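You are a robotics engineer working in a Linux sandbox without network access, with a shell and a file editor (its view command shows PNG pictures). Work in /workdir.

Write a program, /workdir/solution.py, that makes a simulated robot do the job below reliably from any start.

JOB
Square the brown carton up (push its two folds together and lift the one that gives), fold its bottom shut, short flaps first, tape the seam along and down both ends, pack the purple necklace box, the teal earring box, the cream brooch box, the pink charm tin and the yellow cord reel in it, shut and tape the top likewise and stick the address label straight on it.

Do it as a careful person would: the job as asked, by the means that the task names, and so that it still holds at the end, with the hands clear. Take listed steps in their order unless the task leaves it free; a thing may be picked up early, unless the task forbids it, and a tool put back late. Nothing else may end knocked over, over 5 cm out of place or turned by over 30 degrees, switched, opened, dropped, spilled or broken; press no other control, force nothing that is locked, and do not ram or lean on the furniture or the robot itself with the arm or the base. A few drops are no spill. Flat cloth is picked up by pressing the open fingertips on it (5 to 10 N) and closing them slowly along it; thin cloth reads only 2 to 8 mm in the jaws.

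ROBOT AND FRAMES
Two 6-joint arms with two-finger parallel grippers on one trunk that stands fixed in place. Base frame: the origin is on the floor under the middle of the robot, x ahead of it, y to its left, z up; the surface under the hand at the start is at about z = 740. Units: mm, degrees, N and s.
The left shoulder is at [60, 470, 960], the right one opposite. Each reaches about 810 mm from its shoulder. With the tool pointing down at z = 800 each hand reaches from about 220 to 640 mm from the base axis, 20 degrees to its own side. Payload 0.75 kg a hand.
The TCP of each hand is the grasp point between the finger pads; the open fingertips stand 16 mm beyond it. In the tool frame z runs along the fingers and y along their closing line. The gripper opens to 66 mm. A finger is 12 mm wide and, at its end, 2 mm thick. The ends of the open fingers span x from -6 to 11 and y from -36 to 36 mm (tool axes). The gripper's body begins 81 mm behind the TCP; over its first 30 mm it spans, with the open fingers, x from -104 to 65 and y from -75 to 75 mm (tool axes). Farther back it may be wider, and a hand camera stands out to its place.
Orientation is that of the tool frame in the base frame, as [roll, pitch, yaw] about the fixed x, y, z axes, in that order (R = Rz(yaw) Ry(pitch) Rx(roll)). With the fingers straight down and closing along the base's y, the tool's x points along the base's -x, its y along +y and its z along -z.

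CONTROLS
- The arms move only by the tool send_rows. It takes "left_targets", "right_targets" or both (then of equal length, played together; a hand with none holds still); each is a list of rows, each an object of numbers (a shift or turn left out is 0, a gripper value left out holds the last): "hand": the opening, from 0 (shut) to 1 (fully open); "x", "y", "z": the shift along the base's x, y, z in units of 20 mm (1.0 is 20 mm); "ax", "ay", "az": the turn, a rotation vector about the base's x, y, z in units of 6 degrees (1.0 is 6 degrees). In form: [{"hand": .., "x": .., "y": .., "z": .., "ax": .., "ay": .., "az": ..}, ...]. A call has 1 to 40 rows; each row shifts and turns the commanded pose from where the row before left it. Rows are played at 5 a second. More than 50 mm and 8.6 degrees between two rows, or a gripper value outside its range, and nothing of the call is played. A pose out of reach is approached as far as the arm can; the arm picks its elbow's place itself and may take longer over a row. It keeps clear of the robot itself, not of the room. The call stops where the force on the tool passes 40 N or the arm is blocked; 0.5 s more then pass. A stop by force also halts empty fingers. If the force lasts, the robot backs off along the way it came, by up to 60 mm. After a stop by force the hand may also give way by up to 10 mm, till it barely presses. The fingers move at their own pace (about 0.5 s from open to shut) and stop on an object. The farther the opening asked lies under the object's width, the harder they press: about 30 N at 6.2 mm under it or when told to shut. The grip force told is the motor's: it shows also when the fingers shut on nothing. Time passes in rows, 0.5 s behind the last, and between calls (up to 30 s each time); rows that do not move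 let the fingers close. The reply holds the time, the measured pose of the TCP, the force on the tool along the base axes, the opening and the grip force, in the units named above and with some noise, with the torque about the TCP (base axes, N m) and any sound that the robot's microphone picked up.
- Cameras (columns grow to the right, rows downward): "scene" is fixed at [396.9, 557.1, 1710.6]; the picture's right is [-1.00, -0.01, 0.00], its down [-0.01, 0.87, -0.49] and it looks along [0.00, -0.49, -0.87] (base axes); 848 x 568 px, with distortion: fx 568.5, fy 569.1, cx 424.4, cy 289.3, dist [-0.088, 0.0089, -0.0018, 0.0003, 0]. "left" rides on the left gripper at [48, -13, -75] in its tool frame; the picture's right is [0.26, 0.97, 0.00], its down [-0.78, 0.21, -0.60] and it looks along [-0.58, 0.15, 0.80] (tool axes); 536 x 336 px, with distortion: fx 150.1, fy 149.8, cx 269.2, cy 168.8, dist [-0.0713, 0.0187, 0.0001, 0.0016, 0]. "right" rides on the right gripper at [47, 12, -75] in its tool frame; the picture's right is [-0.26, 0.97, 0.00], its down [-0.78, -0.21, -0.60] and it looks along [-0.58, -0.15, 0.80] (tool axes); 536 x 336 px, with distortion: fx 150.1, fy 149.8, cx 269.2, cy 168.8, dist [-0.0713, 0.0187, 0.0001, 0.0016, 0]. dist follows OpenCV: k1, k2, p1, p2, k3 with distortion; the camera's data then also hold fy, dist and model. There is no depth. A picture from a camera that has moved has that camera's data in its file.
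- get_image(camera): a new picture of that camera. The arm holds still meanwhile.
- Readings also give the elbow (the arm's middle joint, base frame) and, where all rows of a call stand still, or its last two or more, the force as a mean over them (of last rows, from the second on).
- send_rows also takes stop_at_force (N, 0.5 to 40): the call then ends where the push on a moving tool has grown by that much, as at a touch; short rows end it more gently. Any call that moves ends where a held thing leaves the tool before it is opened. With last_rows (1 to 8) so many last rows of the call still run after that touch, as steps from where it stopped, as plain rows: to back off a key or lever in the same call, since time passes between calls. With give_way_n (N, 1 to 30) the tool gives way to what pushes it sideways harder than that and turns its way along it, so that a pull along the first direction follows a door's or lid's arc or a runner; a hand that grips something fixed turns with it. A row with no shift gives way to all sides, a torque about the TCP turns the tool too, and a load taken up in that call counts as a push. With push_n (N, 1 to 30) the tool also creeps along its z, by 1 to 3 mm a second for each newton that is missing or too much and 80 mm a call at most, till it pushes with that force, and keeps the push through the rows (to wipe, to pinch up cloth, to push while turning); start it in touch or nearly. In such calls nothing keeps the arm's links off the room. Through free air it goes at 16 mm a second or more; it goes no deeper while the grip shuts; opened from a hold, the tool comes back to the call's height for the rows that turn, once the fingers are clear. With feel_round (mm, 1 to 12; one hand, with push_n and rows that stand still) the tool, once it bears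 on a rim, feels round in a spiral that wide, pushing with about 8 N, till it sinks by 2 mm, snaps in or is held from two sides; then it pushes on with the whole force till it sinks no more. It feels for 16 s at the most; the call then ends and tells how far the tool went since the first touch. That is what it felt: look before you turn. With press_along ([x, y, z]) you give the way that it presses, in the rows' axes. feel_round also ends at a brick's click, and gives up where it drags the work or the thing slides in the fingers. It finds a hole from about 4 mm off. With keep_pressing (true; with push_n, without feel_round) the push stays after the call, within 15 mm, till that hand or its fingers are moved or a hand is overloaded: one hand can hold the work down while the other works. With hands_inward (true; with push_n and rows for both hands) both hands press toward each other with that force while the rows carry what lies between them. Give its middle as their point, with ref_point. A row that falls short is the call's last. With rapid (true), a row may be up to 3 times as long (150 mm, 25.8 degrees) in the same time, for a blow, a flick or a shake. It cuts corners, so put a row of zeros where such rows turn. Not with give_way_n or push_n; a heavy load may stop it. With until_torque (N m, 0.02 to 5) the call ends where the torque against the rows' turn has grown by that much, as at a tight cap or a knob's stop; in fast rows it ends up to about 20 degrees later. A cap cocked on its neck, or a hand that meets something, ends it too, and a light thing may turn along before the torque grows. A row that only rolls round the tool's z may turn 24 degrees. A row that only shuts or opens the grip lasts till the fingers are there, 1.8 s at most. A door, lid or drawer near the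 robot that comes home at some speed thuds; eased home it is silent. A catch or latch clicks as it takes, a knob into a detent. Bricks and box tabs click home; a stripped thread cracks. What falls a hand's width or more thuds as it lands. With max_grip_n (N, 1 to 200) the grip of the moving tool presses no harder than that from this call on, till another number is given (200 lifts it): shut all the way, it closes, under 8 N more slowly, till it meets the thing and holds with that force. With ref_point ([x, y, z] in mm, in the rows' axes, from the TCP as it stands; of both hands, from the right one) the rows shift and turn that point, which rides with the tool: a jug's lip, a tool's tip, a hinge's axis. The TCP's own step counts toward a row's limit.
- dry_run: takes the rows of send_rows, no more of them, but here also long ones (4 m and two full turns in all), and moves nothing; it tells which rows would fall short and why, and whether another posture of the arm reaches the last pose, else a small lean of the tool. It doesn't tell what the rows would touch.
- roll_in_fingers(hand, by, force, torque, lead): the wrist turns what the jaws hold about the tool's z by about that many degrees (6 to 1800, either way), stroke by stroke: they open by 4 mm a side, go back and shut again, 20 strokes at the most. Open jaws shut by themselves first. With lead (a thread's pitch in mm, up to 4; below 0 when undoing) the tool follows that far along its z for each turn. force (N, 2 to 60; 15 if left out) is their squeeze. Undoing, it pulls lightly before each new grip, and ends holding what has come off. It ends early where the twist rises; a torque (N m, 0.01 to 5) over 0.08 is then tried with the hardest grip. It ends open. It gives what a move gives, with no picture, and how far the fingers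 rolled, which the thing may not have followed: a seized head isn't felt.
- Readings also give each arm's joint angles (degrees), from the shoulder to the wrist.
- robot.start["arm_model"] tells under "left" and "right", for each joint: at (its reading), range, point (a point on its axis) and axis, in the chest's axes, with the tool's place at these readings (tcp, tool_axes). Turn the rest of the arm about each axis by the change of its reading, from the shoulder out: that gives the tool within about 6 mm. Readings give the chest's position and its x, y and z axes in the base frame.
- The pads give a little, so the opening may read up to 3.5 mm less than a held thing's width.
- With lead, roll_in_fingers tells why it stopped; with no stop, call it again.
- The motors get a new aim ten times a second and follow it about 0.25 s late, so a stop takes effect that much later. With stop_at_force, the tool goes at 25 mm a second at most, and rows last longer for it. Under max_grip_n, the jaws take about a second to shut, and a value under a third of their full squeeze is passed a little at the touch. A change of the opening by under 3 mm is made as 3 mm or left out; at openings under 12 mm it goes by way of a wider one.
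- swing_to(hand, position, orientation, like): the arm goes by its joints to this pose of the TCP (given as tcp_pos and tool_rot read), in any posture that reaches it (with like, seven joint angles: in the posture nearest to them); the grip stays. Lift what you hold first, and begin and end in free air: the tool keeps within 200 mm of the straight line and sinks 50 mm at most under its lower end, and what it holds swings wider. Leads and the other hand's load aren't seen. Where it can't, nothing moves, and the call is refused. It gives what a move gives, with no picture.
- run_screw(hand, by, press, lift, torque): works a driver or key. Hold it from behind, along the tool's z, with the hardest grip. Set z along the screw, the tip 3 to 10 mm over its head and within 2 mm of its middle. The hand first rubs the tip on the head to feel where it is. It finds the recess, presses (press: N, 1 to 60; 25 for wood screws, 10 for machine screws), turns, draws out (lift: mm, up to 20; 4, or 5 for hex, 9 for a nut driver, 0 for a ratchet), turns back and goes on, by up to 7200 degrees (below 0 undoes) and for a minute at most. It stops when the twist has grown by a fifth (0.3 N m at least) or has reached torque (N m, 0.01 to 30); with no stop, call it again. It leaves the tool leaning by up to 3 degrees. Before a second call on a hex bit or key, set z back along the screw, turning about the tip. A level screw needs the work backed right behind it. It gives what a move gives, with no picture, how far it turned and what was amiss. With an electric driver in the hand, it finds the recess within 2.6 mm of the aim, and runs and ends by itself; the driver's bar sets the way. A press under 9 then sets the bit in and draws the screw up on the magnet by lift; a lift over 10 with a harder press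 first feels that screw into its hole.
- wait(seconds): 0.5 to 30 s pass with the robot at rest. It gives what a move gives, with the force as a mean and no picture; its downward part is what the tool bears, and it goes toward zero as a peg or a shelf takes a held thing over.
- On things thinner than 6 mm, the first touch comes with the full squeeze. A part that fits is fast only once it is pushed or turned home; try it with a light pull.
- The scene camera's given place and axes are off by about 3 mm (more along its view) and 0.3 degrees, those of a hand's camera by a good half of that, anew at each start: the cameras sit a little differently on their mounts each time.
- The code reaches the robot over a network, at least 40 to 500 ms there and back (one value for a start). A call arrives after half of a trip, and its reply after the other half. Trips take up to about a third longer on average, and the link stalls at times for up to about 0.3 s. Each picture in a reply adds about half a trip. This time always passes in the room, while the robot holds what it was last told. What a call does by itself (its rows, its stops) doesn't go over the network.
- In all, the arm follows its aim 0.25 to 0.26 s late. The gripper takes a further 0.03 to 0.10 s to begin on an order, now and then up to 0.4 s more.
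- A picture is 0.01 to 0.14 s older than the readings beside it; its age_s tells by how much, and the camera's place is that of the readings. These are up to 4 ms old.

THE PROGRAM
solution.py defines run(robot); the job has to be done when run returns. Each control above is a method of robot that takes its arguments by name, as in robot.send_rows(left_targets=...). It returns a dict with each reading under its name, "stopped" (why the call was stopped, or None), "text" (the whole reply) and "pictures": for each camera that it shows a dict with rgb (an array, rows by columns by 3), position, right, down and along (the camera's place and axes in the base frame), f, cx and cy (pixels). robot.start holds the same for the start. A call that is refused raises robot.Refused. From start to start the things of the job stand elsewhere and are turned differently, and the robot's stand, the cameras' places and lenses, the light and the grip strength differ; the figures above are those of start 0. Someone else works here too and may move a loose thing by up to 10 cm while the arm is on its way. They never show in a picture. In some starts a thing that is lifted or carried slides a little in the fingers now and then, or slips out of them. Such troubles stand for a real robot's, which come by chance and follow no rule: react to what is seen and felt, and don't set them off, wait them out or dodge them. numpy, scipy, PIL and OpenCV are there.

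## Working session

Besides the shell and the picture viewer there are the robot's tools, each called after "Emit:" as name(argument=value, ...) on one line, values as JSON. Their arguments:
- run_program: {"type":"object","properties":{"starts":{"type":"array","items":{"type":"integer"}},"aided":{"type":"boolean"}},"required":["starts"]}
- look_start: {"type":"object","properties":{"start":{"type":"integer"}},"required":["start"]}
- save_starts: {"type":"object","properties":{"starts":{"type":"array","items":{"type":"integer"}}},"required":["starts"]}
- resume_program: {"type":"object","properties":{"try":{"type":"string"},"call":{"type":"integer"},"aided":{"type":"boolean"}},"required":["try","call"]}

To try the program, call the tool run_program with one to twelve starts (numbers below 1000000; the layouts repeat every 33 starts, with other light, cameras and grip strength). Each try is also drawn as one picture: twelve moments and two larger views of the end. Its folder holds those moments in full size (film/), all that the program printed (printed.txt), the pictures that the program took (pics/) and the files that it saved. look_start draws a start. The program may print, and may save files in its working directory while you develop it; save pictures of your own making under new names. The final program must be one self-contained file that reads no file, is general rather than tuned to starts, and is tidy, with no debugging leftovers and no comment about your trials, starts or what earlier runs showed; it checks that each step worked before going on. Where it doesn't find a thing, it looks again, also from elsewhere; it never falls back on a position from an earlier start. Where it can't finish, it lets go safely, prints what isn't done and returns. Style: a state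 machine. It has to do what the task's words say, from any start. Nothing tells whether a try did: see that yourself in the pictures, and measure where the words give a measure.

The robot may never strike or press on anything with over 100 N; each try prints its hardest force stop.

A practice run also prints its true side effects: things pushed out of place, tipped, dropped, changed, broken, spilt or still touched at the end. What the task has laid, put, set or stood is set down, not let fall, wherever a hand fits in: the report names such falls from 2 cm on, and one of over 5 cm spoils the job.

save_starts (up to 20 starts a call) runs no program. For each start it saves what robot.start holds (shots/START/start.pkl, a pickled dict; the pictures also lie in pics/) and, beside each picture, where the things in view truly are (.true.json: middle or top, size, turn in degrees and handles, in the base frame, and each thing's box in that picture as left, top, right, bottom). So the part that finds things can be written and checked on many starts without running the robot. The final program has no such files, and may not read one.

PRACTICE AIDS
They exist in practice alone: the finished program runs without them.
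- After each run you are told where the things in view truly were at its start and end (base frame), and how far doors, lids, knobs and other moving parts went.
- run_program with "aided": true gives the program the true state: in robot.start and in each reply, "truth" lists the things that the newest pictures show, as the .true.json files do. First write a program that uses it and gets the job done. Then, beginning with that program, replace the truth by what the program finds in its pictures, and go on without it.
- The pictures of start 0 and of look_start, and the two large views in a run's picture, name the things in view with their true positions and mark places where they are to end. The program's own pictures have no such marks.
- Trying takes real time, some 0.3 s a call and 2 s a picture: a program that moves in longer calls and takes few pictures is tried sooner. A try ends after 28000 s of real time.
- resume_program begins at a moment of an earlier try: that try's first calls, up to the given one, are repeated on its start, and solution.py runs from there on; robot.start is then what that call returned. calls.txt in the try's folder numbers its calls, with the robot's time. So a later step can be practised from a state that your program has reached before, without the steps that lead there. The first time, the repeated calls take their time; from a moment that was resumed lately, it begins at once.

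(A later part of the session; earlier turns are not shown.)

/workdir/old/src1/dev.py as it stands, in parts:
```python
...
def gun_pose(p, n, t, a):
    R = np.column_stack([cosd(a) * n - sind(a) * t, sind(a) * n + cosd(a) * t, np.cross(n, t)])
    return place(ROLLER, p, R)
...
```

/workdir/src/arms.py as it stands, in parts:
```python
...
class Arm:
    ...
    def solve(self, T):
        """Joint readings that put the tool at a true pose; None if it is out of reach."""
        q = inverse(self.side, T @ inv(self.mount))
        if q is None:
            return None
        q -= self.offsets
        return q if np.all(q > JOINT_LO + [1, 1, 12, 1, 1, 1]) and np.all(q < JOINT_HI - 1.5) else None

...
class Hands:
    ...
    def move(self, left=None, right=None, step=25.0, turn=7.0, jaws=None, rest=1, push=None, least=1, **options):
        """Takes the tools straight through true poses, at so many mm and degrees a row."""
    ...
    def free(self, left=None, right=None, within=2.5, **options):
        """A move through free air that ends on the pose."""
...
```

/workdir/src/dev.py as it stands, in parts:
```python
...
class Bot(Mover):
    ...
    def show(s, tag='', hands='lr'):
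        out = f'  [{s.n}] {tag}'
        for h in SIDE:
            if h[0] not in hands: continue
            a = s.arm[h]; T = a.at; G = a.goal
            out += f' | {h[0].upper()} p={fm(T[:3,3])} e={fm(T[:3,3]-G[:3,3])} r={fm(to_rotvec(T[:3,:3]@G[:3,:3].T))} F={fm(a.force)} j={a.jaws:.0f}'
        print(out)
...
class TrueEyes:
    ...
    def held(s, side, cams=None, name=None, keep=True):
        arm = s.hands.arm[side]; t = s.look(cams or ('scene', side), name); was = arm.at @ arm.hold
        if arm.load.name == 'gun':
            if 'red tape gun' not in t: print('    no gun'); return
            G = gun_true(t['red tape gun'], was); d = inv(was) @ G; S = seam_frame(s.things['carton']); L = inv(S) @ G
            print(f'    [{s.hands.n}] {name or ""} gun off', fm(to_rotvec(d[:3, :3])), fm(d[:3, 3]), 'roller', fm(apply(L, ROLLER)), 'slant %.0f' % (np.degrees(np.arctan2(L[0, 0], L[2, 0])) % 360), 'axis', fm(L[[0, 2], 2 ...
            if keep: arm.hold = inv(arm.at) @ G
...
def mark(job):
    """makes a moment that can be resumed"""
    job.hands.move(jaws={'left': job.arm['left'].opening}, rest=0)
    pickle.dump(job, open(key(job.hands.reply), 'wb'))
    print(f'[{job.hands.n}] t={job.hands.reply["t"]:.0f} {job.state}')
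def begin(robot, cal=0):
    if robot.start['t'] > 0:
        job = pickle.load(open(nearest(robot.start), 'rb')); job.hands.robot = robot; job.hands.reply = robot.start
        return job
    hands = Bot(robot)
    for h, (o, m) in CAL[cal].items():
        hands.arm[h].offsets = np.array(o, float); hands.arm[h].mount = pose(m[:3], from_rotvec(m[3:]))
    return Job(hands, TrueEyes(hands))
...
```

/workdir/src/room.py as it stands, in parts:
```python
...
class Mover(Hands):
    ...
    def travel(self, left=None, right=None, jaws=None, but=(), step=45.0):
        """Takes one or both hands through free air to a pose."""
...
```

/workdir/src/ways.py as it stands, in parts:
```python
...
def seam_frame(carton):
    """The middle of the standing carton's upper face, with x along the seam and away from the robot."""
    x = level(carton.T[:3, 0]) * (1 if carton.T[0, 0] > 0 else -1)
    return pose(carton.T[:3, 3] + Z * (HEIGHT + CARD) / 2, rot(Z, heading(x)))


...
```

Emit:
resume_program(try="054_start0", call=12, aided=true)

```text
start 0: the program ran to its end; ended at 208 s after 79 calls; force stops 0; side effects: order carton back bottom is still touched; order carton front bottom is still touched; order gun is still touched; picture: runs/056_start0/film.png
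truly, at the start (base frame, mm): brown carton middle [484.0, 89.0, 742.0], turned -87.0 degrees; purple necklace box middle [355.0, 327.0, 765.0], turned 92.0 degrees; teal earring box middle [459.0, 288.0, 767.0], turned 92.0 degrees; cream brooch box middle [451.0, 381.0, 766.0], turned 92.0 degrees; pink charm tin middle [558.0, 296.0, 768.0], turned 95.0 degrees; yellow cord reel middle [551.0, 390.0, 769.0], turned 95.0 degrees; address label middle [405.0, -452.0, 815.0], turned -93.0 degrees; brown carton back bottom flap middle [402.0, -65.0, 751.0], turned to 0.0 degrees (shut 90.0, open 0.0); brown carton back wall middle [491.0, -61.0, 751.0], turned to 178.0 degrees (shut 90.0, open 0.0); brown carton front bottom flap middle [396.0, 85.0, 742.0], turned to 0.0 degrees (shut 90.0, open 0.0); brown carton left bottom flap middle [398.0, 120.0, 748.0], turned to 0.0 degrees (shut 90.0, open 0.0); brown carton back top flap middle [580.0, -57.0, 751.0], turned to 0.0 degrees (shut 90.0, open 0.0); brown carton left wall middle [483.0, 124.0, 748.0], turned to 2.0 degrees (shut 90.0, open 0.0); red tape gun middle [450.0, -293.0, 769.0], turned -3.0 degrees; grey project board middle [460.0, 336.0, 745.0], turned 95.0 degrees; brown carton front top flap middle [573.0, 92.0, 742.0], turned to 0.0 degrees (shut 90.0, open 0.0)
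truly, at the end (base frame, mm): brown carton middle [363.0, -100.0, 866.0], turned -15.0 degrees; purple necklace box middle [355.0, 327.0, 765.0], turned 92.0 degrees; brown carton inside top [383.0, -26.0, 911.0], turned -15.0 degrees; teal earring box middle [459.0, 288.0, 767.0], turned 92.0 degrees; cream brooch box middle [451.0, 381.0, 766.0], turned 92.0 degrees; pink charm tin middle [558.0, 296.0, 768.0], turned 95.0 degrees; yellow cord reel middle [551.0, 390.0, 769.0], turned 95.0 degrees; address label middle [405.0, -452.0, 815.0], turned -93.0 degrees; brown carton left bottom flap middle [314.0, -9.0, 910.0], turned to 95.5 degrees (shut 90.0, open 0.0); red tape gun middle [450.0, -298.0, 925.0], turned -2.0 degrees; brown carton front bottom flap middle [373.0, -63.0, 917.0], turned to 90.4 degrees (shut 90.0, open 0.0); brown carton left wall middle [278.0, 2.0, 866.0], turned to 87.4 degrees (shut 90.0, open 0.0); brown carton back bottom flap middle [399.0, 10.0, 917.0], turned to 90.1 degrees (shut 90.0, open 0.0); brown carton back wall middle [409.0, 46.0, 866.0], turned to 92.6 degrees (shut 90.0, open 0.0); brown carton right bottom flap middle [458.0, -45.0, 911.0], turned to 93.1 degrees (shut 90.0, open 0.0); brown carton left top flap middle [278.0, 2.0, 782.0], turned to 0.0 degrees (shut 90.0, open 0.0)
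truly, parts that move: brown carton back bottom flap turns from 90 (shut) to 0 (open) degrees: 0 at the start, 0 to 90.1 on the way, 90.1 at the end; brown carton back wall turns from 90 (shut) to 0 (open) degrees: 178 at the start, 45 to 178 on the way, 92.6 at the end; brown carton front bottom flap turns from 90 (shut) to 0 (open) degrees: 0 at the start, -0.7 to 90.4 on the way, 90.4 at the end; brown carton left bottom flap turns from 90 (shut) to 0 (open) degrees: 0 at the start, -1.2 to 159.4 on the way, 95.5 at the end; brown carton back top flap turns from 90 (shut) to 0 (open) degrees: 0 at the start, 0 to 0.2 on the way, 0 at the end; brown carton left wall turns from 90 (shut) to 0 (open) degrees: 2 at the start, 2 to 135 on the way, 87.4 at the end; brown carton front top flap turns from 90 (shut) to 0 (open) degrees: 0 at the start, 0 to 1.6 on the way, 0.7 at the end; brown carton left top flap turns from 90 (shut) to 0 (open) degrees: 0 at the start, 0 to 0 on the way, 0 at the end
    [28] pinched {l:744.1 r:745.7} {l:491.1,162.2,744.3 r:376.3,-181.5,762.9}
    [29] 15 {l:488.4,161.7,766.4 r:374.0,-180.7,764.4}
    [30] 25 {l:486.8,159.1,782.7 r:375.1,-178.6,778.9}
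    [31] 35 {l:488.7,155.6,797.6 r:377.2,-174.7,794.5}
    [32] 45 {l:489.2,150.7,813.8 r:379.2,-167.8,811.0}
    [33] 60 {l:487.2,144.9,832.4 r:384.4,-159.9,831.7}
    [34] 80 {l:481.9,129.3,858.1 r:388.6,-143.5,855.9}
    [35] 100 {l:473.0,105.9,878.7 r:397.7,-121.5,878.2}
    [41]  c=489,-53,819 x=-0.00,1.00,0.00 z=1.00,0.00,-0.00 th=87.5 B=0,0,0,0 T=0,0,0,0 off 3/0
[42] t=89 stand_up
    [50]  c=346,-17,866 x=0.03,1.00,0.00 z=-0.00,0.00,-1.00 th=92.0 B=0,-1,0,-0 T=0,0,0,0 off 4/2
[51] t=116 fold_short
    [58]  c=345,-19,866 x=0.03,1.00,-0.00 z=-0.00,-0.00,-1.00 th=89.4 B=0,96,0,93 T=0,0,0,0 off 3/0
[59] t=137 turn
    [66]  c=385,-27,866 x=-0.97,0.26,-0.00 z=0.00,-0.00,-1.00 th=87.4 B=-1,96,0,93 T=1,0,0,0 off 2/0
[67] t=157 fold_long
    [74]  c=386,-27,866 x=-0.97,0.26,0.00 z=-0.00,0.00,-1.00 th=87.4 B=48,96,48,93 T=1,0,0,0 off 1/0
[75] t=178 fetch_gun
    [85]  gun off -1,3,1 1,-4,-2 roller 281,-262,-0 slant 93 axis 3,57 j=22
[86] t=193 hold_flaps
    [90]  c=386,-27,866 x=-0.97,0.26,0.00 z=-0.00,-0.00,-1.00 th=87.4 B=90,96,90,93 T=1,0,0,0 off 0/0
[91] t=208 tape
```

```bash
cd /workdir && cat > solution.py <<'EOF'
import sys; sys.path.insert(0,'/workdir/src')
from dev import *
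def run(robot):
    j=begin(robot); hands,eyes,arm=j.hands,j.eyes,j.arm['right']; S=seam_frame(j.carton); u=S[:3,0]; E=113.5
    P=lambda a,h,s: gun_pose(S,a,h,s)@inv(arm.hold)
    for al in (170,180,190,200,210): print(al, arm.solve(P(E+30,-55,al)), arm.solve(P(E+12,12,al)) is not None)
    hands.travel(right=P(E+40,40,175),step=25); eyes.held('right',name='there')
    hands.free(right=P(E+30,-60,175),step=12); eyes.held('right',name='low'); hands.show('','r')
    for al in (175,195):
        j.state='far%d'%al; mark(j)
        hands.free(right=P(E+22,-60,al),step=12)
        hands.move(right=P(E+12,-60,al),step=4); hands.move(push={'right':-u*5},least=3,rest=3); eyes.held('right',name='touch',keep=False); hands.show('','r')
        hands.move(right=P(E+12,-30,al),step=5); eyes.held('right',name='up',keep=False); hands.show('','r')
        hands.move(right=P(E+12,-8,al),step=5); eyes.held('right',name='up2',keep=False); hands.show('','r')
        hands.move(right=P(E+30,-8,al),push={'right':0*u},step=5); eyes.held('right',name='off'); hands.show('','r')
EOF
```

```text
(no output)
```

Emit:
resume_program(try="056_start0", call=91, aided=true)

```text
start 0: the program ran to its end; ended at 256 s after 40 calls; force stops 0; side effects: order carton back bottom is still touched; order carton front bottom is still touched; order gun is still touched; picture: runs/057_start0/film.png
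truly, at the start (base frame, mm): brown carton middle [484.0, 89.0, 742.0], turned -87.0 degrees; purple necklace box middle [355.0, 327.0, 765.0], turned 92.0 degrees; teal earring box middle [459.0, 288.0, 767.0], turned 92.0 degrees; cream brooch box middle [451.0, 381.0, 766.0], turned 92.0 degrees; pink charm tin middle [558.0, 296.0, 768.0], turned 95.0 degrees; yellow cord reel middle [551.0, 390.0, 769.0], turned 95.0 degrees; address label middle [405.0, -452.0, 815.0], turned -93.0 degrees; brown carton back bottom flap middle [402.0, -65.0, 751.0], turned to 0.0 degrees (shut 90.0, open 0.0); brown carton back wall middle [491.0, -61.0, 751.0], turned to 178.0 degrees (shut 90.0, open 0.0); brown carton front bottom flap middle [396.0, 85.0, 742.0], turned to 0.0 degrees (shut 90.0, open 0.0); brown carton left bottom flap middle [398.0, 120.0, 748.0], turned to 0.0 degrees (shut 90.0, open 0.0); brown carton back top flap middle [580.0, -57.0, 751.0], turned to 0.0 degrees (shut 90.0, open 0.0); brown carton left wall middle [483.0, 124.0, 748.0], turned to 2.0 degrees (shut 90.0, open 0.0); red tape gun middle [450.0, -293.0, 769.0], turned -3.0 degrees; grey project board middle [460.0, 336.0, 745.0], turned 95.0 degrees; brown carton front top flap middle [573.0, 92.0, 742.0], turned to 0.0 degrees (shut 90.0, open 0.0)
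truly, at the end (base frame, mm): purple necklace box middle [355.0, 327.0, 765.0], turned 92.0 degrees; brown carton inside top [383.0, -26.0, 911.0], turned -15.0 degrees; teal earring box middle [459.0, 288.0, 767.0], turned 92.0 degrees; cream brooch box middle [451.0, 381.0, 766.0], turned 92.0 degrees; pink charm tin middle [558.0, 296.0, 768.0], turned 95.0 degrees; yellow cord reel middle [551.0, 390.0, 769.0], turned 95.0 degrees; address label middle [405.0, -452.0, 815.0], turned -93.0 degrees; brown carton left bottom flap middle [314.0, -9.0, 910.0], turned to 95.5 degrees (shut 90.0, open 0.0); red tape gun middle [606.0, -87.0, 1035.0], turned 165.0 degrees; brown carton front bottom flap middle [373.0, -63.0, 917.0], turned to 90.5 degrees (shut 90.0, open 0.0); brown carton left wall middle [278.0, 3.0, 866.0], turned to 87.5 degrees (shut 90.0, open 0.0); brown carton back bottom flap middle [399.0, 10.0, 917.0], turned to 90.2 degrees (shut 90.0, open 0.0); brown carton back wall middle [409.0, 47.0, 866.0], turned to 92.5 degrees (shut 90.0, open 0.0); brown carton right bottom flap middle [458.0, -45.0, 911.0], turned to 93.1 degrees (shut 90.0, open 0.0); brown carton left top flap middle [278.0, 3.0, 782.0], turned to 0.0 degrees (shut 90.0, open 0.0); brown carton front top flap middle [363.0, -100.0, 778.0], turned to 0.6 degrees (shut 90.0, open 0.0)
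truly, parts that move: brown carton back bottom flap turns from 90 (shut) to 0 (open) degrees: 0 at the start, 0 to 90.2 on the way, 90.2 at the end; brown carton back wall turns from 90 (shut) to 0 (open) degrees: 178 at the start, 45 to 178 on the way, 92.5 at the end; brown carton front bottom flap turns from 90 (shut) to 0 (open) degrees: 0 at the start, -0.7 to 90.5 on the way, 90.5 at the end; brown carton left bottom flap turns from 90 (shut) to 0 (open) degrees: 0 at the start, -1.2 to 159.4 on the way, 95.5 at the end; brown carton back top flap turns from 90 (shut) to 0 (open) degrees: 0 at the start, -0.3 to 0.2 on the way, 0 at the end; brown carton left wall turns from 90 (shut) to 0 (open) degrees: 2 at the start, 2 to 135 on the way, 87.5 at the end; brown carton front top flap turns from 90 (shut) to 0 (open) degrees: 0 at the start, 0 to 1.9 on the way, 0.6 at the end; brown carton left top flap turns from 90 (shut) to 0 (open) degrees: 0 at the start, 0 to 0 on the way, 0 at the end
170 [ 28.4  29.2  87.7 108.   53.1  44.7] True
180 [ 25.8  34.   80.  103.8  54.6  59.4] True
190 [ 23.5  39.5  71.7 100.5  56.2  73.4] True
200 [21.5 45.8 62.8 97.7 57.7 87. ] True
210 [ 19.9  52.8  53.1  95.4  59.  100.5] True
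    [94] there gun off 3,1,-0 2,-0,3 roller 154,2,37 slant 175 axis -3,-1 j=22
    [99] low gun off -1,-0,0 -1,-0,-1 roller 145,1,-57 slant 175 axis 1,0 j=22
  [99]  | R p=546,-66,1053 e=1,1,3 r=0,-0,0 F=12,5,-10 j=22
[100] t=221 far175
    [106] touch gun off 2,-0,-0 0,-0,0 roller 127,3,-59 slant 174 axis -2,0 j=22
  [106]  | R p=526,-60,1051 e=-2,3,2 r=-1,-2,0 F=19,7,-11 j=22
    [109] up gun off 0,-0,-0 1,-1,0 roller 127,5,-27 slant 173 axis 0,-0 j=22
  [109]  | R p=525,-57,1084 e=-3,5,4 r=-0,-2,1 F=4,-1,-14 j=22
    [112] up2 gun off 0,-0,-0 -0,0,1 roller 128,5,-5 slant 173 axis 0,-0 j=22
  [112]  | R p=526,-57,1105 e=-2,6,3 r=-0,-2,1 F=5,0,-13 j=22
    [115] off gun off -0,0,-0 0,-0,0 roller 145,2,1 slant 175 axis 0,-1 j=22
  [115]  | R p=547,-67,1111 e=1,-0,9 r=1,-1,-0 F=-18,-8,-5 j=22
[116] t=238 far195
    [122] touch gun off 1,-0,1 1,0,-1 roller 128,1,-70 slant 193 axis -1,1 j=22
  [122]  | R p=588,-76,1025 e=-2,2,-6 r=-1,-1,0 F=24,7,-9 j=22
    [125] up gun off -1,-0,1 0,0,-1 roller 128,1,-39 slant 193 axis 2,0 j=22
  [125]  | R p=588,-74,1056 e=-3,4,-5 r=-1,-1,1 F=4,-0,-13 j=22
    [128] up2 gun off -1,-0,1 1,-0,-0 roller 128,-0,-17 slant 193 axis 2,0 j=22
  [128]  | R p=587,-75,1079 e=-3,4,-5 r=-1,-1,1 F=6,1,-13 j=22
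    [131] off gun off 0,0,1 1,0,-0 roller 144,-1,-8 slant 195 axis 0,-0 j=22
  [131]  | R p=607,-84,1085 e=-0,-2,1 r=0,0,0 F=-22,-8,-5 j=22
```

```bash
cd /workdir && ls runs/057_start0/*.png | tr '\n' ' '; cat mont.py; python3 mont.py m 2 1.6 runs/057_start0/0099r_low.png runs/057_start0/0109r_up.png runs/057_start0/0125r_up.png runs/057_start0/0125s_up.png:150,130,500,350
```

```text
runs/057_start0/0093s_there.png runs/057_start0/0094r_there.png runs/057_start0/0098s_low.png runs/057_start0/0099r_low.png runs/057_start0/0105s_touch.png runs/057_start0/0106r_touch.png runs/057_start0/0108s_up.png runs/057_start0/0109r_up.png runs/057_start0/0111s_up2.png runs/057_start0/0112r_up2.png runs/057_start0/0114s_off.png runs/057_start0/0115r_off.png runs/057_start0/0121s_touch.png runs/057_start0/0122r_touch.png runs/057_start0/0124s_up.png runs/057_start0/0125r_up.png runs/057_start0/0127s_up2.png runs/057_start0/0128r_up2.png runs/057_start0/0130s_off.png runs/057_start0/0131r_off.png runs/057_start0/film.png #!/usr/bin/env python3
"""mont.py out cols scale file[:x0,y0,x1,y1] ..."""
import sys, cv2, numpy as np, os
out, cols, sc = sys.argv[1], int(sys.argv[2]), float(sys.argv[3])
ims=[]
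for f in sys.argv[4:]:
    crop=None
    if ':' in f: f,c=f.split(':'); crop=list(map(int,c.split(',')))
    im=cv2.imread(f)
    if im is None: print('missing',f); continue
    if crop: im=im[crop[1]:crop[3],crop[0]:crop[2]]
    im=cv2.resize(im,None,fx=sc,fy=sc,interpolation=cv2.INTER_CUBIC if sc>=1 else cv2.INTER_AREA)
    cv2.putText(im,os.path.basename(f)[:-4],(4,14),0,0.5,(0,255,255),1)
    ims.append(im)
h=max(i.shape[0] for i in ims); w=max(i.shape[1] for i in ims)
rows=(len(ims)+cols-1)//cols
W=np.zeros((rows*h,cols*w,3),np.uint8)
for k,im in enumerate(ims): W[(k//cols)*h:(k//cols)*h+im.shape[0],(k%cols)*w:(k%cols)*w+im.shape[1]]=im
cv2.imwrite('/workdir/v/'+out+'.png',W)
missing runs/057_start0/0125s_up.png[ WARN:0@0.028] global loadsave.cpp:275 findDecoder imread_('runs/057_start0/0125s_up.png'): can't open/read file: check file path/integrity
```

View /workdir/v/m.png

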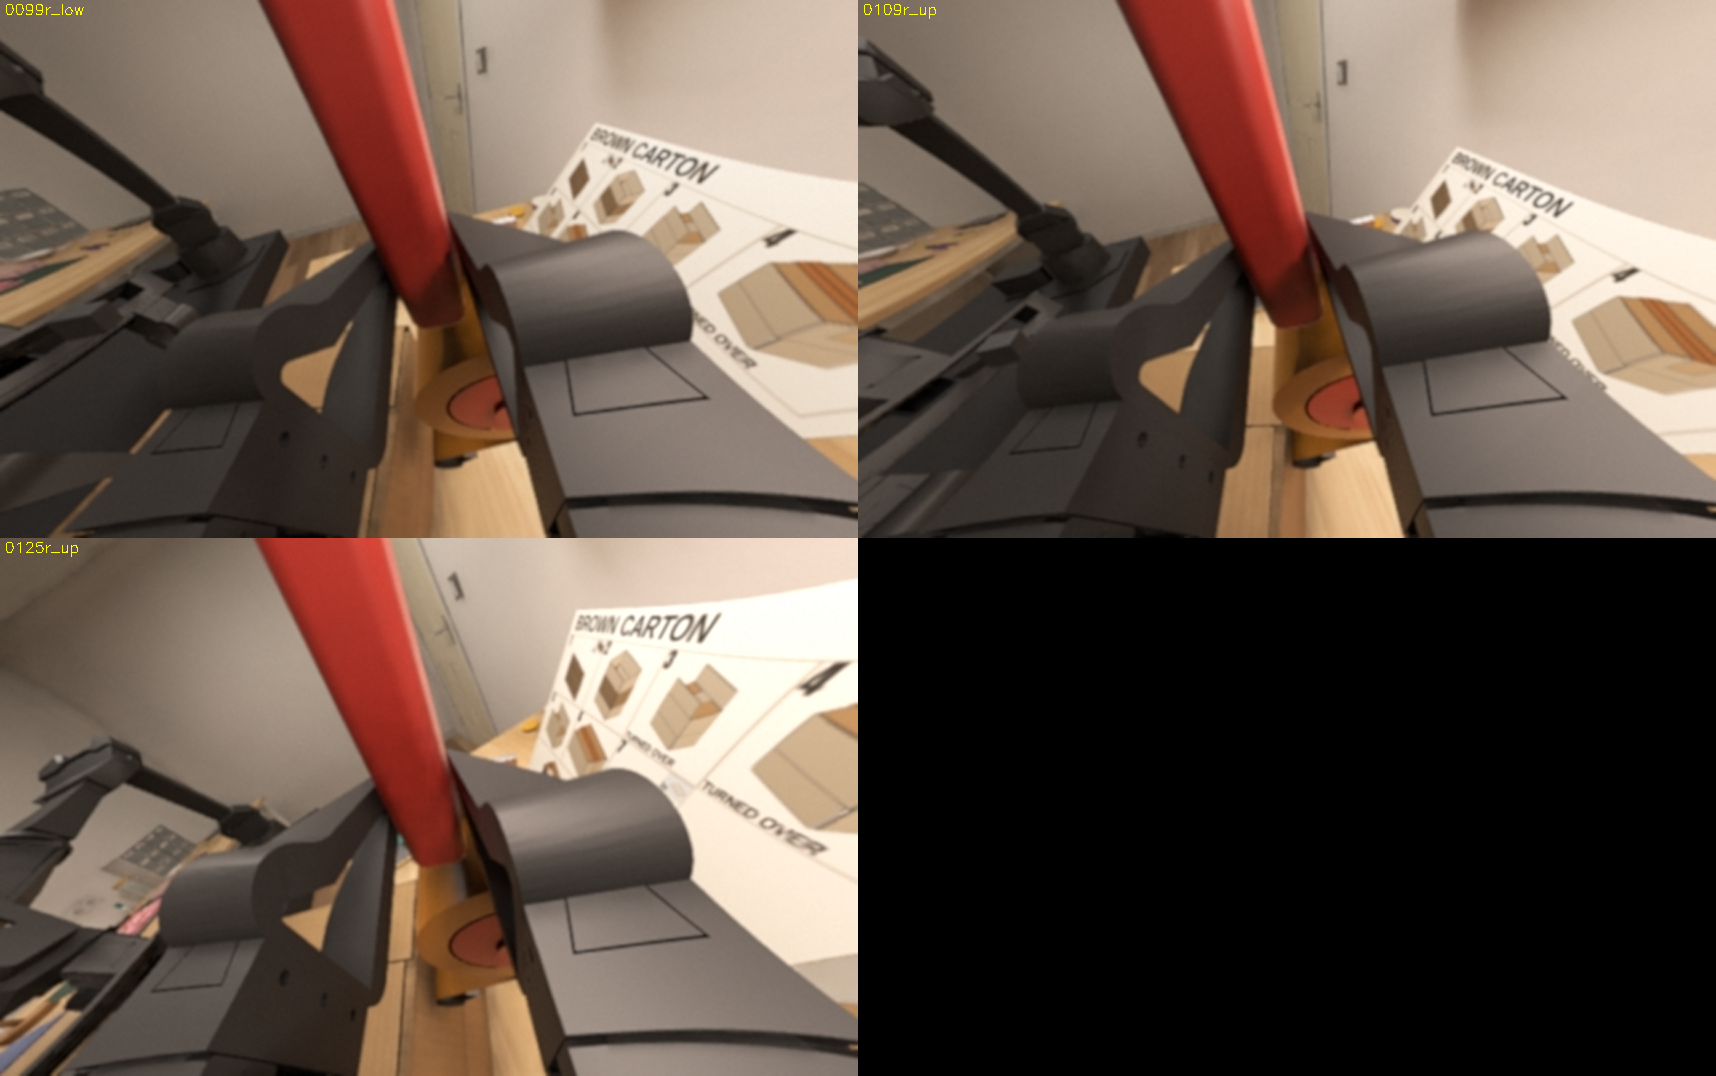

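```bash
cd /workdir && cat > solution.py <<'EOF'
import sys; sys.path.insert(0,'/workdir/src')
from dev import *
def run(robot):
    j=begin(robot); hands,eyes,arm=j.hands,j.eyes,j.arm['right']; S=seam_frame(j.carton); u=S[:3,0]; E=113.5
    P=lambda a,h,s: gun_pose(S,a,h,s)@inv(arm.hold)
    for al,F in ((212,5),(222,5),(195,10),(212,10),(195,15),(212,15)):
        try:
            hands.free(right=P(E+22,-45,al),step=12)
            hands.move(right=P(E+12,-45,al),step=4); hands.move(push={'right':-u*F},least=3,rest=5); heard='rip' in hands.reply['text']
            hands.move(right=P(E+12,-20,al),step=4); heard|='rip' in hands.reply['text']; eyes.held('right',('scene',),name=f'{al}_{F}',keep=False); hands.show('','r')
            hands.move(right=P(E+20,0,al),push={'right':0*u},step=5);  heard|='rip' in hands.reply['text']; eyes.held('right',name='off')
            if heard: break
        except Trouble as e: print(al,e)
    j.state='x'; mark(j)
EOF
```

```text
(no output)
```

Emit:
resume_program(try="057_start0", call=100, aided=true)

```text
start 0: the program ran to its end; ended at 239 s after 11 calls; force stops 3, the hardest at 40 N; side effects: order carton back bottom is still touched; order carton front bottom is still touched; order gun is still touched; picture: runs/058_start0/film.png
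truly, at the start (base frame, mm): brown carton middle [484.0, 89.0, 742.0], turned -87.0 degrees; purple necklace box middle [355.0, 327.0, 765.0], turned 92.0 degrees; teal earring box middle [459.0, 288.0, 767.0], turned 92.0 degrees; cream brooch box middle [451.0, 381.0, 766.0], turned 92.0 degrees; pink charm tin middle [558.0, 296.0, 768.0], turned 95.0 degrees; yellow cord reel middle [551.0, 390.0, 769.0], turned 95.0 degrees; address label middle [405.0, -452.0, 815.0], turned -93.0 degrees; brown carton back bottom flap middle [402.0, -65.0, 751.0], turned to 0.0 degrees (shut 90.0, open 0.0); brown carton back wall middle [491.0, -61.0, 751.0], turned to 178.0 degrees (shut 90.0, open 0.0); brown carton front bottom flap middle [396.0, 85.0, 742.0], turned to 0.0 degrees (shut 90.0, open 0.0); brown carton left bottom flap middle [398.0, 120.0, 748.0], turned to 0.0 degrees (shut 90.0, open 0.0); brown carton back top flap middle [580.0, -57.0, 751.0], turned to 0.0 degrees (shut 90.0, open 0.0); brown carton left wall middle [483.0, 124.0, 748.0], turned to 2.0 degrees (shut 90.0, open 0.0); red tape gun middle [450.0, -293.0, 769.0], turned -3.0 degrees; grey project board middle [460.0, 336.0, 745.0], turned 95.0 degrees; brown carton front top flap middle [573.0, 92.0, 742.0], turned to 0.0 degrees (shut 90.0, open 0.0)
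truly, at the end (base frame, mm): brown carton middle [363.0, -101.0, 866.0], turned -15.0 degrees; purple necklace box middle [355.0, 327.0, 765.0], turned 92.0 degrees; brown carton inside top [383.0, -26.0, 911.0], turned -15.0 degrees; teal earring box middle [459.0, 288.0, 767.0], turned 92.0 degrees; cream brooch box middle [451.0, 381.0, 766.0], turned 92.0 degrees; pink charm tin middle [558.0, 296.0, 768.0], turned 95.0 degrees; yellow cord reel middle [551.0, 390.0, 769.0], turned 95.0 degrees; address label middle [405.0, -452.0, 815.0], turned -93.0 degrees; brown carton left bottom flap middle [314.0, -9.0, 910.0], turned to 95.5 degrees (shut 90.0, open 0.0); brown carton front bottom flap middle [373.0, -64.0, 919.0], turned to 86.4 degrees (shut 90.0, open 0.0); red tape gun middle [627.0, -87.0, 972.0], turned 165.0 degrees; brown carton back bottom flap middle [399.0, 9.0, 919.0], turned to 86.5 degrees (shut 90.0, open 0.0); brown carton left wall middle [278.0, 2.0, 866.0], turned to 87.4 degrees (shut 90.0, open 0.0); brown carton back wall middle [409.0, 46.0, 866.0], turned to 92.6 degrees (shut 90.0, open 0.0); brown carton right bottom flap middle [458.0, -45.0, 911.0], turned to 93.1 degrees (shut 90.0, open 0.0); brown carton left top flap middle [278.0, 2.0, 782.0], turned to 0.0 degrees (shut 90.0, open 0.0)
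truly, parts that move: brown carton back bottom flap turns from 90 (shut) to 0 (open) degrees: 0 at the start, 0 to 90.1 on the way, 86.5 at the end; brown carton back wall turns from 90 (shut) to 0 (open) degrees: 178 at the start, 92.6 to 178 on the way, 92.6 at the end; brown carton front bottom flap turns from 90 (shut) to 0 (open) degrees: 0 at the start, 0 to 90.4 on the way, 86.4 at the end; brown carton left bottom flap turns from 90 (shut) to 0 (open) degrees: 0 at the start, 0 to 95.5 on the way, 95.5 at the end; brown carton back top flap turns from 90 (shut) to 0 (open) degrees: 0 at the start, 0 to 0 on the way, 0 at the end; brown carton left wall turns from 90 (shut) to 0 (open) degrees: 2 at the start, 2 to 87.4 on the way, 87.4 at the end; brown carton front top flap turns from 90 (shut) to 0 (open) degrees: 0 at the start, 0 to 0 on the way, 0 at the end; brown carton right bottom flap turns from 90 (shut) to 0 (open) degrees: 93.1 at the start, 93.1 to 93.1 on the way, 93.1 at the end
    [104] STOP stopped in row 4 (right hand): the force on the tool passed its limit at 40 N (the readings are from
    [106] STOP stopped in row 10 (right hand): the force on the tool passed its limit at 40 N (the readings are fro
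    [107] 212_5 gun off -0,1,0 7,-1,-1 roller 129,6,-60 slant 211 axis -0,-0 j=22
  [107]  | R p=641,-87,1007 e=-0,-0,1 r=0,0,0 F=6,2,-1 j=22
    [108] STOP stopped in row 9 (right hand): the force on the tool passed its limit at 40 N (the readings are from
    [110] off gun off -0,1,-0 6,-1,-1 roller 132,5,-41 slant 212 axis -0,-0 j=22
[111] t=239 x
```

```bash
cd /workdir && grep -n "passed its limit" runs/058_start0/calls.txt | head -2 | cut -c1-700; sed -i 's/((212,5),(222,5),(195,10),(212,10),(195,15),(212,15))/((185,10),(185,15),(170,12),(200,8))/; s/'"'rip' in"'/'"'heard: rip' in"'/g' solution.py
```

```text
(no output)
```

Emit:
resume_program(try="057_start0", call=100, aided=true)

```text
start 0: the program ran to its end; ended at 247 s after 18 calls; force stops 0; side effects: order carton back bottom is still touched; order carton front bottom is still touched; order gun is still touched; picture: runs/059_start0/film.png
truly, at the start (base frame, mm): brown carton middle [484.0, 89.0, 742.0], turned -87.0 degrees; purple necklace box middle [355.0, 327.0, 765.0], turned 92.0 degrees; teal earring box middle [459.0, 288.0, 767.0], turned 92.0 degrees; cream brooch box middle [451.0, 381.0, 766.0], turned 92.0 degrees; pink charm tin middle [558.0, 296.0, 768.0], turned 95.0 degrees; yellow cord reel middle [551.0, 390.0, 769.0], turned 95.0 degrees; address label middle [405.0, -452.0, 815.0], turned -93.0 degrees; brown carton back bottom flap middle [402.0, -65.0, 751.0], turned to 0.0 degrees (shut 90.0, open 0.0); brown carton back wall middle [491.0, -61.0, 751.0], turned to 178.0 degrees (shut 90.0, open 0.0); brown carton front bottom flap middle [396.0, 85.0, 742.0], turned to 0.0 degrees (shut 90.0, open 0.0); brown carton left bottom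 flap middle [398.0, 120.0, 748.0], turned to 0.0 degrees (shut 90.0, open 0.0); brown carton back top flap middle [580.0, -57.0, 751.0], turned to 0.0 degrees (shut 90.0, open 0.0); brown carton left wall middle [483.0, 124.0, 748.0], turned to 2.0 degrees (shut 90.0, open 0.0); red tape gun middle [450.0, -293.0, 769.0], turned -3.0 degrees; grey project board middle [460.0, 336.0, 745.0], turned 95.0 degrees; brown carton front top flap middle [573.0, 92.0, 742.0], turned to 0.0 degrees (shut 90.0, open 0.0)
truly, at the end (base frame, mm): brown carton middle [363.0, -100.0, 866.0], turned -15.0 degrees; purple necklace box middle [355.0, 327.0, 765.0], turned 92.0 degrees; brown carton inside top [383.0, -26.0, 911.0], turned -15.0 degrees; teal earring box middle [459.0, 288.0, 767.0], turned 92.0 degrees; cream brooch box middle [451.0, 381.0, 766.0], turned 92.0 degrees; pink charm tin middle [558.0, 296.0, 768.0], turned 95.0 degrees; yellow cord reel middle [551.0, 390.0, 769.0], turned 95.0 degrees; address label middle [405.0, -452.0, 815.0], turned -93.0 degrees; brown carton left bottom flap middle [314.0, -9.0, 910.0], turned to 95.5 degrees (shut 90.0, open 0.0); brown carton front bottom flap middle [373.0, -63.0, 917.0], turned to 90.5 degrees (shut 90.0, open 0.0); red tape gun middle [574.0, -76.0, 1056.0], turned 179.0 degrees; brown carton left wall middle [278.0, 2.0, 866.0], turned to 87.5 degrees (shut 90.0, open 0.0); brown carton back bottom flap middle [399.0, 10.0, 917.0], turned to 90.2 degrees (shut 90.0, open 0.0); brown carton back wall middle [409.0, 47.0, 866.0], turned to 92.5 degrees (shut 90.0, open 0.0); brown carton right bottom flap middle [458.0, -45.0, 911.0], turned to 93.1 degrees (shut 90.0, open 0.0); brown carton left top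 flap middle [278.0, 3.0, 782.0], turned to 0.0 degrees (shut 90.0, open 0.0)
truly, parts that move: brown carton back bottom flap turns from 90 (shut) to 0 (open) degrees: 0 at the start, 0 to 90.2 on the way, 90.2 at the end; brown carton back wall turns from 90 (shut) to 0 (open) degrees: 178 at the start, 92.5 to 178 on the way, 92.5 at the end; brown carton front bottom flap turns from 90 (shut) to 0 (open) degrees: 0 at the start, 0 to 90.5 on the way, 90.5 at the end; brown carton left bottom flap turns from 90 (shut) to 0 (open) degrees: 0 at the start, 0 to 95.5 on the way, 95.5 at the end; brown carton back top flap turns from 90 (shut) to 0 (open) degrees: 0 at the start, 0 to 0 on the way, 0 at the end; brown carton left wall turns from 90 (shut) to 0 (open) degrees: 2 at the start, 2 to 87.5 on the way, 87.5 at the end; brown carton front top flap turns from 90 (shut) to 0 (open) degrees: 0 at the start, 0 to 0 on the way, 0 at the end; brown carton right bottom flap turns from 90 (shut) to 0 (open) degrees: 93.1 at the start, 93.1 to 93.1 on the way, 93.1 at the end
    [106] 185_10 gun off -1,0,2 4,0,-0 roller 128,7,-31 slant 180 axis 3,-0 j=22
  [106]  | R p=551,-59,1080 e=-9,12,-3 r=-1,-3,2 F=7,0,-13 j=22
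    [109] off gun off 2,1,1 4,0,-0 roller 135,4,-6 slant 185 axis -2,-1 j=22
    [112] heard: rip
    [114] 185_15 gun off -3,-2,4 -0,3,0 roller 128,4,-28 slant 178 axis 6,2 j=22
  [114]  | R p=544,-52,1084 e=-16,19,-3 r=-1,-2,3 F=6,-2,-13 j=22
    [117] off gun off -3,-1,-0 2,-1,0 roller 132,-5,1 slant 185 axis 4,1 j=22
[118] t=247 x
```

```bash
cd /workdir && sed -n '108,118p' runs/059_start0/calls.txt | cut -c1-250; python3 mont.py m 2 3.2 runs/059_start0/0109r_off.png:200,170,400,336 runs/059_start0/0117r_off.png:200,170,400,336 runs/059_start0/0108s_off.png:230,170,430,336 runs/059_start0/0116s_off.png:230,170,430,336
```

```text
108 233.6 s get_image
109 234.0 s get_image
110 236.0 s send_rows
111 237.7 s send_rows
112 240.1 s send_rows
113 242.6 s send_rows
114 242.9 s get_image
115 245.1 s send_rows
116 245.4 s get_image
117 245.9 s get_image
118 247.1 s send_rows
```

View /workdir/v/m.png

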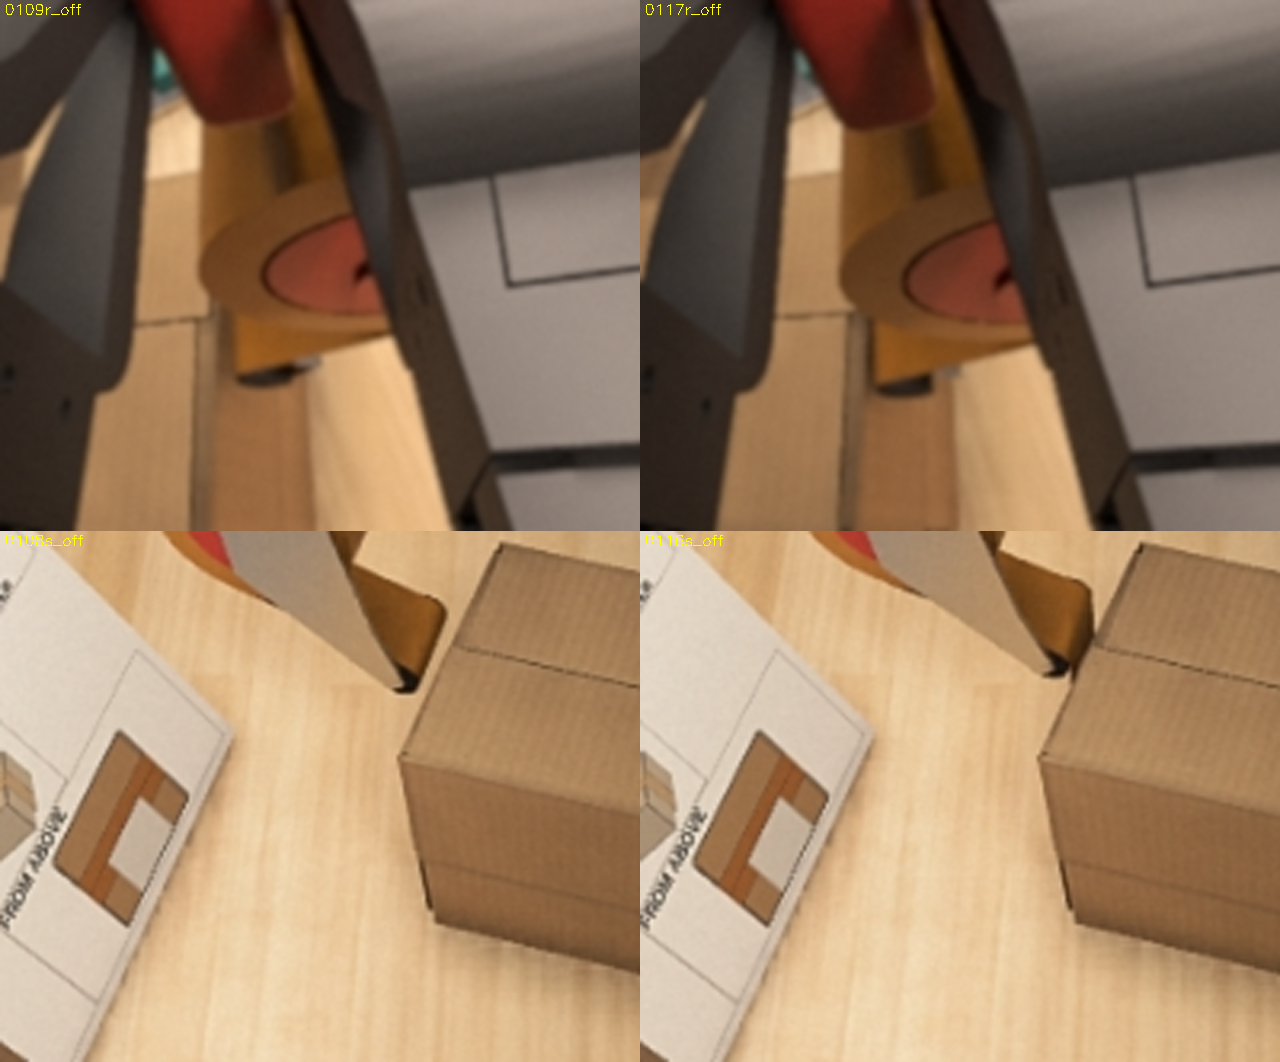

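```bash
cd /workdir && for r in 044 045 046; do echo == $r; grep -E "^\[|heard|roller" runs/${r}_start0/printed.txt | sed -E 's/\| L p=[^|]*//; s/gun off \[[^]]*\]//; s/axis.*//' | cut -c1-90; done
```

```text
== 044
    roller [469.1 -45.  931.1] 
[179] a | R p=452,-46,1119 e=2,-1,0 r=0,-0,-0 F=-12,-5,0 j=22
    ['heard: rip']
    roller [398.7 -47.9 930.6] 
[184] b | R p=403,-44,1125 e=1,-2,-1 r=-0,1,-0 F=13,9,0 j=22
    roller [396.4 -47.3 930.3] 
[188] off | R p=403,-44,1125 e=0,-2,-1 r=-0,0,-0 F=14,9,-0 j=22
    roller [396.4 -47.4 930.3] 
== 045
    roller [398.7 -47.9 930.6] 
[185] hold | R p=452,-47,1119 e=2,-2,0 r=0,0,-0 F=-13,-6,0 j=22
    roller [399.7 -48.3 930.6] 
[187] 360 | R p=333,-44,1122 e=2,-2,-1 r=-0,-1,0 F=13,8,-1 j=22
    ['heard: rip, rip']
    roller [364.6 -46.5 931. ] 
[189] 320 | R p=259,-45,1112 e=1,-3,-1 r=-1,-1,0 F=12,10,-1 j=22
    ['heard: rip, rip']
    roller [325.7 -48.1 931.1] 
[191] 280 | R p=188,-44,1097 e=1,-3,-2 r=-1,-2,0 F=9,10,-3 j=22
    ['heard: rip, rip']
    roller [284.3 -47.4 930.5] 
[193] 260.3353548811114 | R p=140,-46,1077 e=1,-4,-3 r=-1,-1,0 F=5,7,-1 j=22
    ['heard: rip']
    roller [264.4 -47.4 930. ] 
[195] 30 | R p=113,-44,1054 e=4,-3,-1 r=-1,-0,-0 F=1,1,6 j=22
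    roller [259.8 -47.6 930.1] 
== 046
    roller [259.8 -47.6 930.1] 
[197] 60 | R p=107,-45,1048 e=5,-2,2 r=-1,0,-1 F=0,1,6 j=22
    roller [253.4 -48.6 924.7] 
[199] 90 | R p=106,-44,1047 e=5,-2,7 r=0,0,-0 F=-2,0,7 j=22
    roller [253.9 -44.5 924.1] 
[201] down | R p=88,-42,1008 e=-13,1,22 r=3,-4,3 F=-12,3,17 j=24
    roller [255.6 -42.  923. ] 
[204] tilt | R p=150,-44,1039 e=9,-1,21 r=2,-1,-1 F=-2,2,5 j=22
    roller [221.1 -49.9 861.1] 
[207] away | R p=114,-45,1038 e=0,-3,15 r=2,-0,0 F=-0,-1,6 j=22
    roller [219.6 -39.2 879.6] 
[210] away2 | R p=85,-42,1063 e=1,0,1 r=-0,0,0 F=2,3,-18 j=22
    roller [191.6 -43.  904.6] 
```

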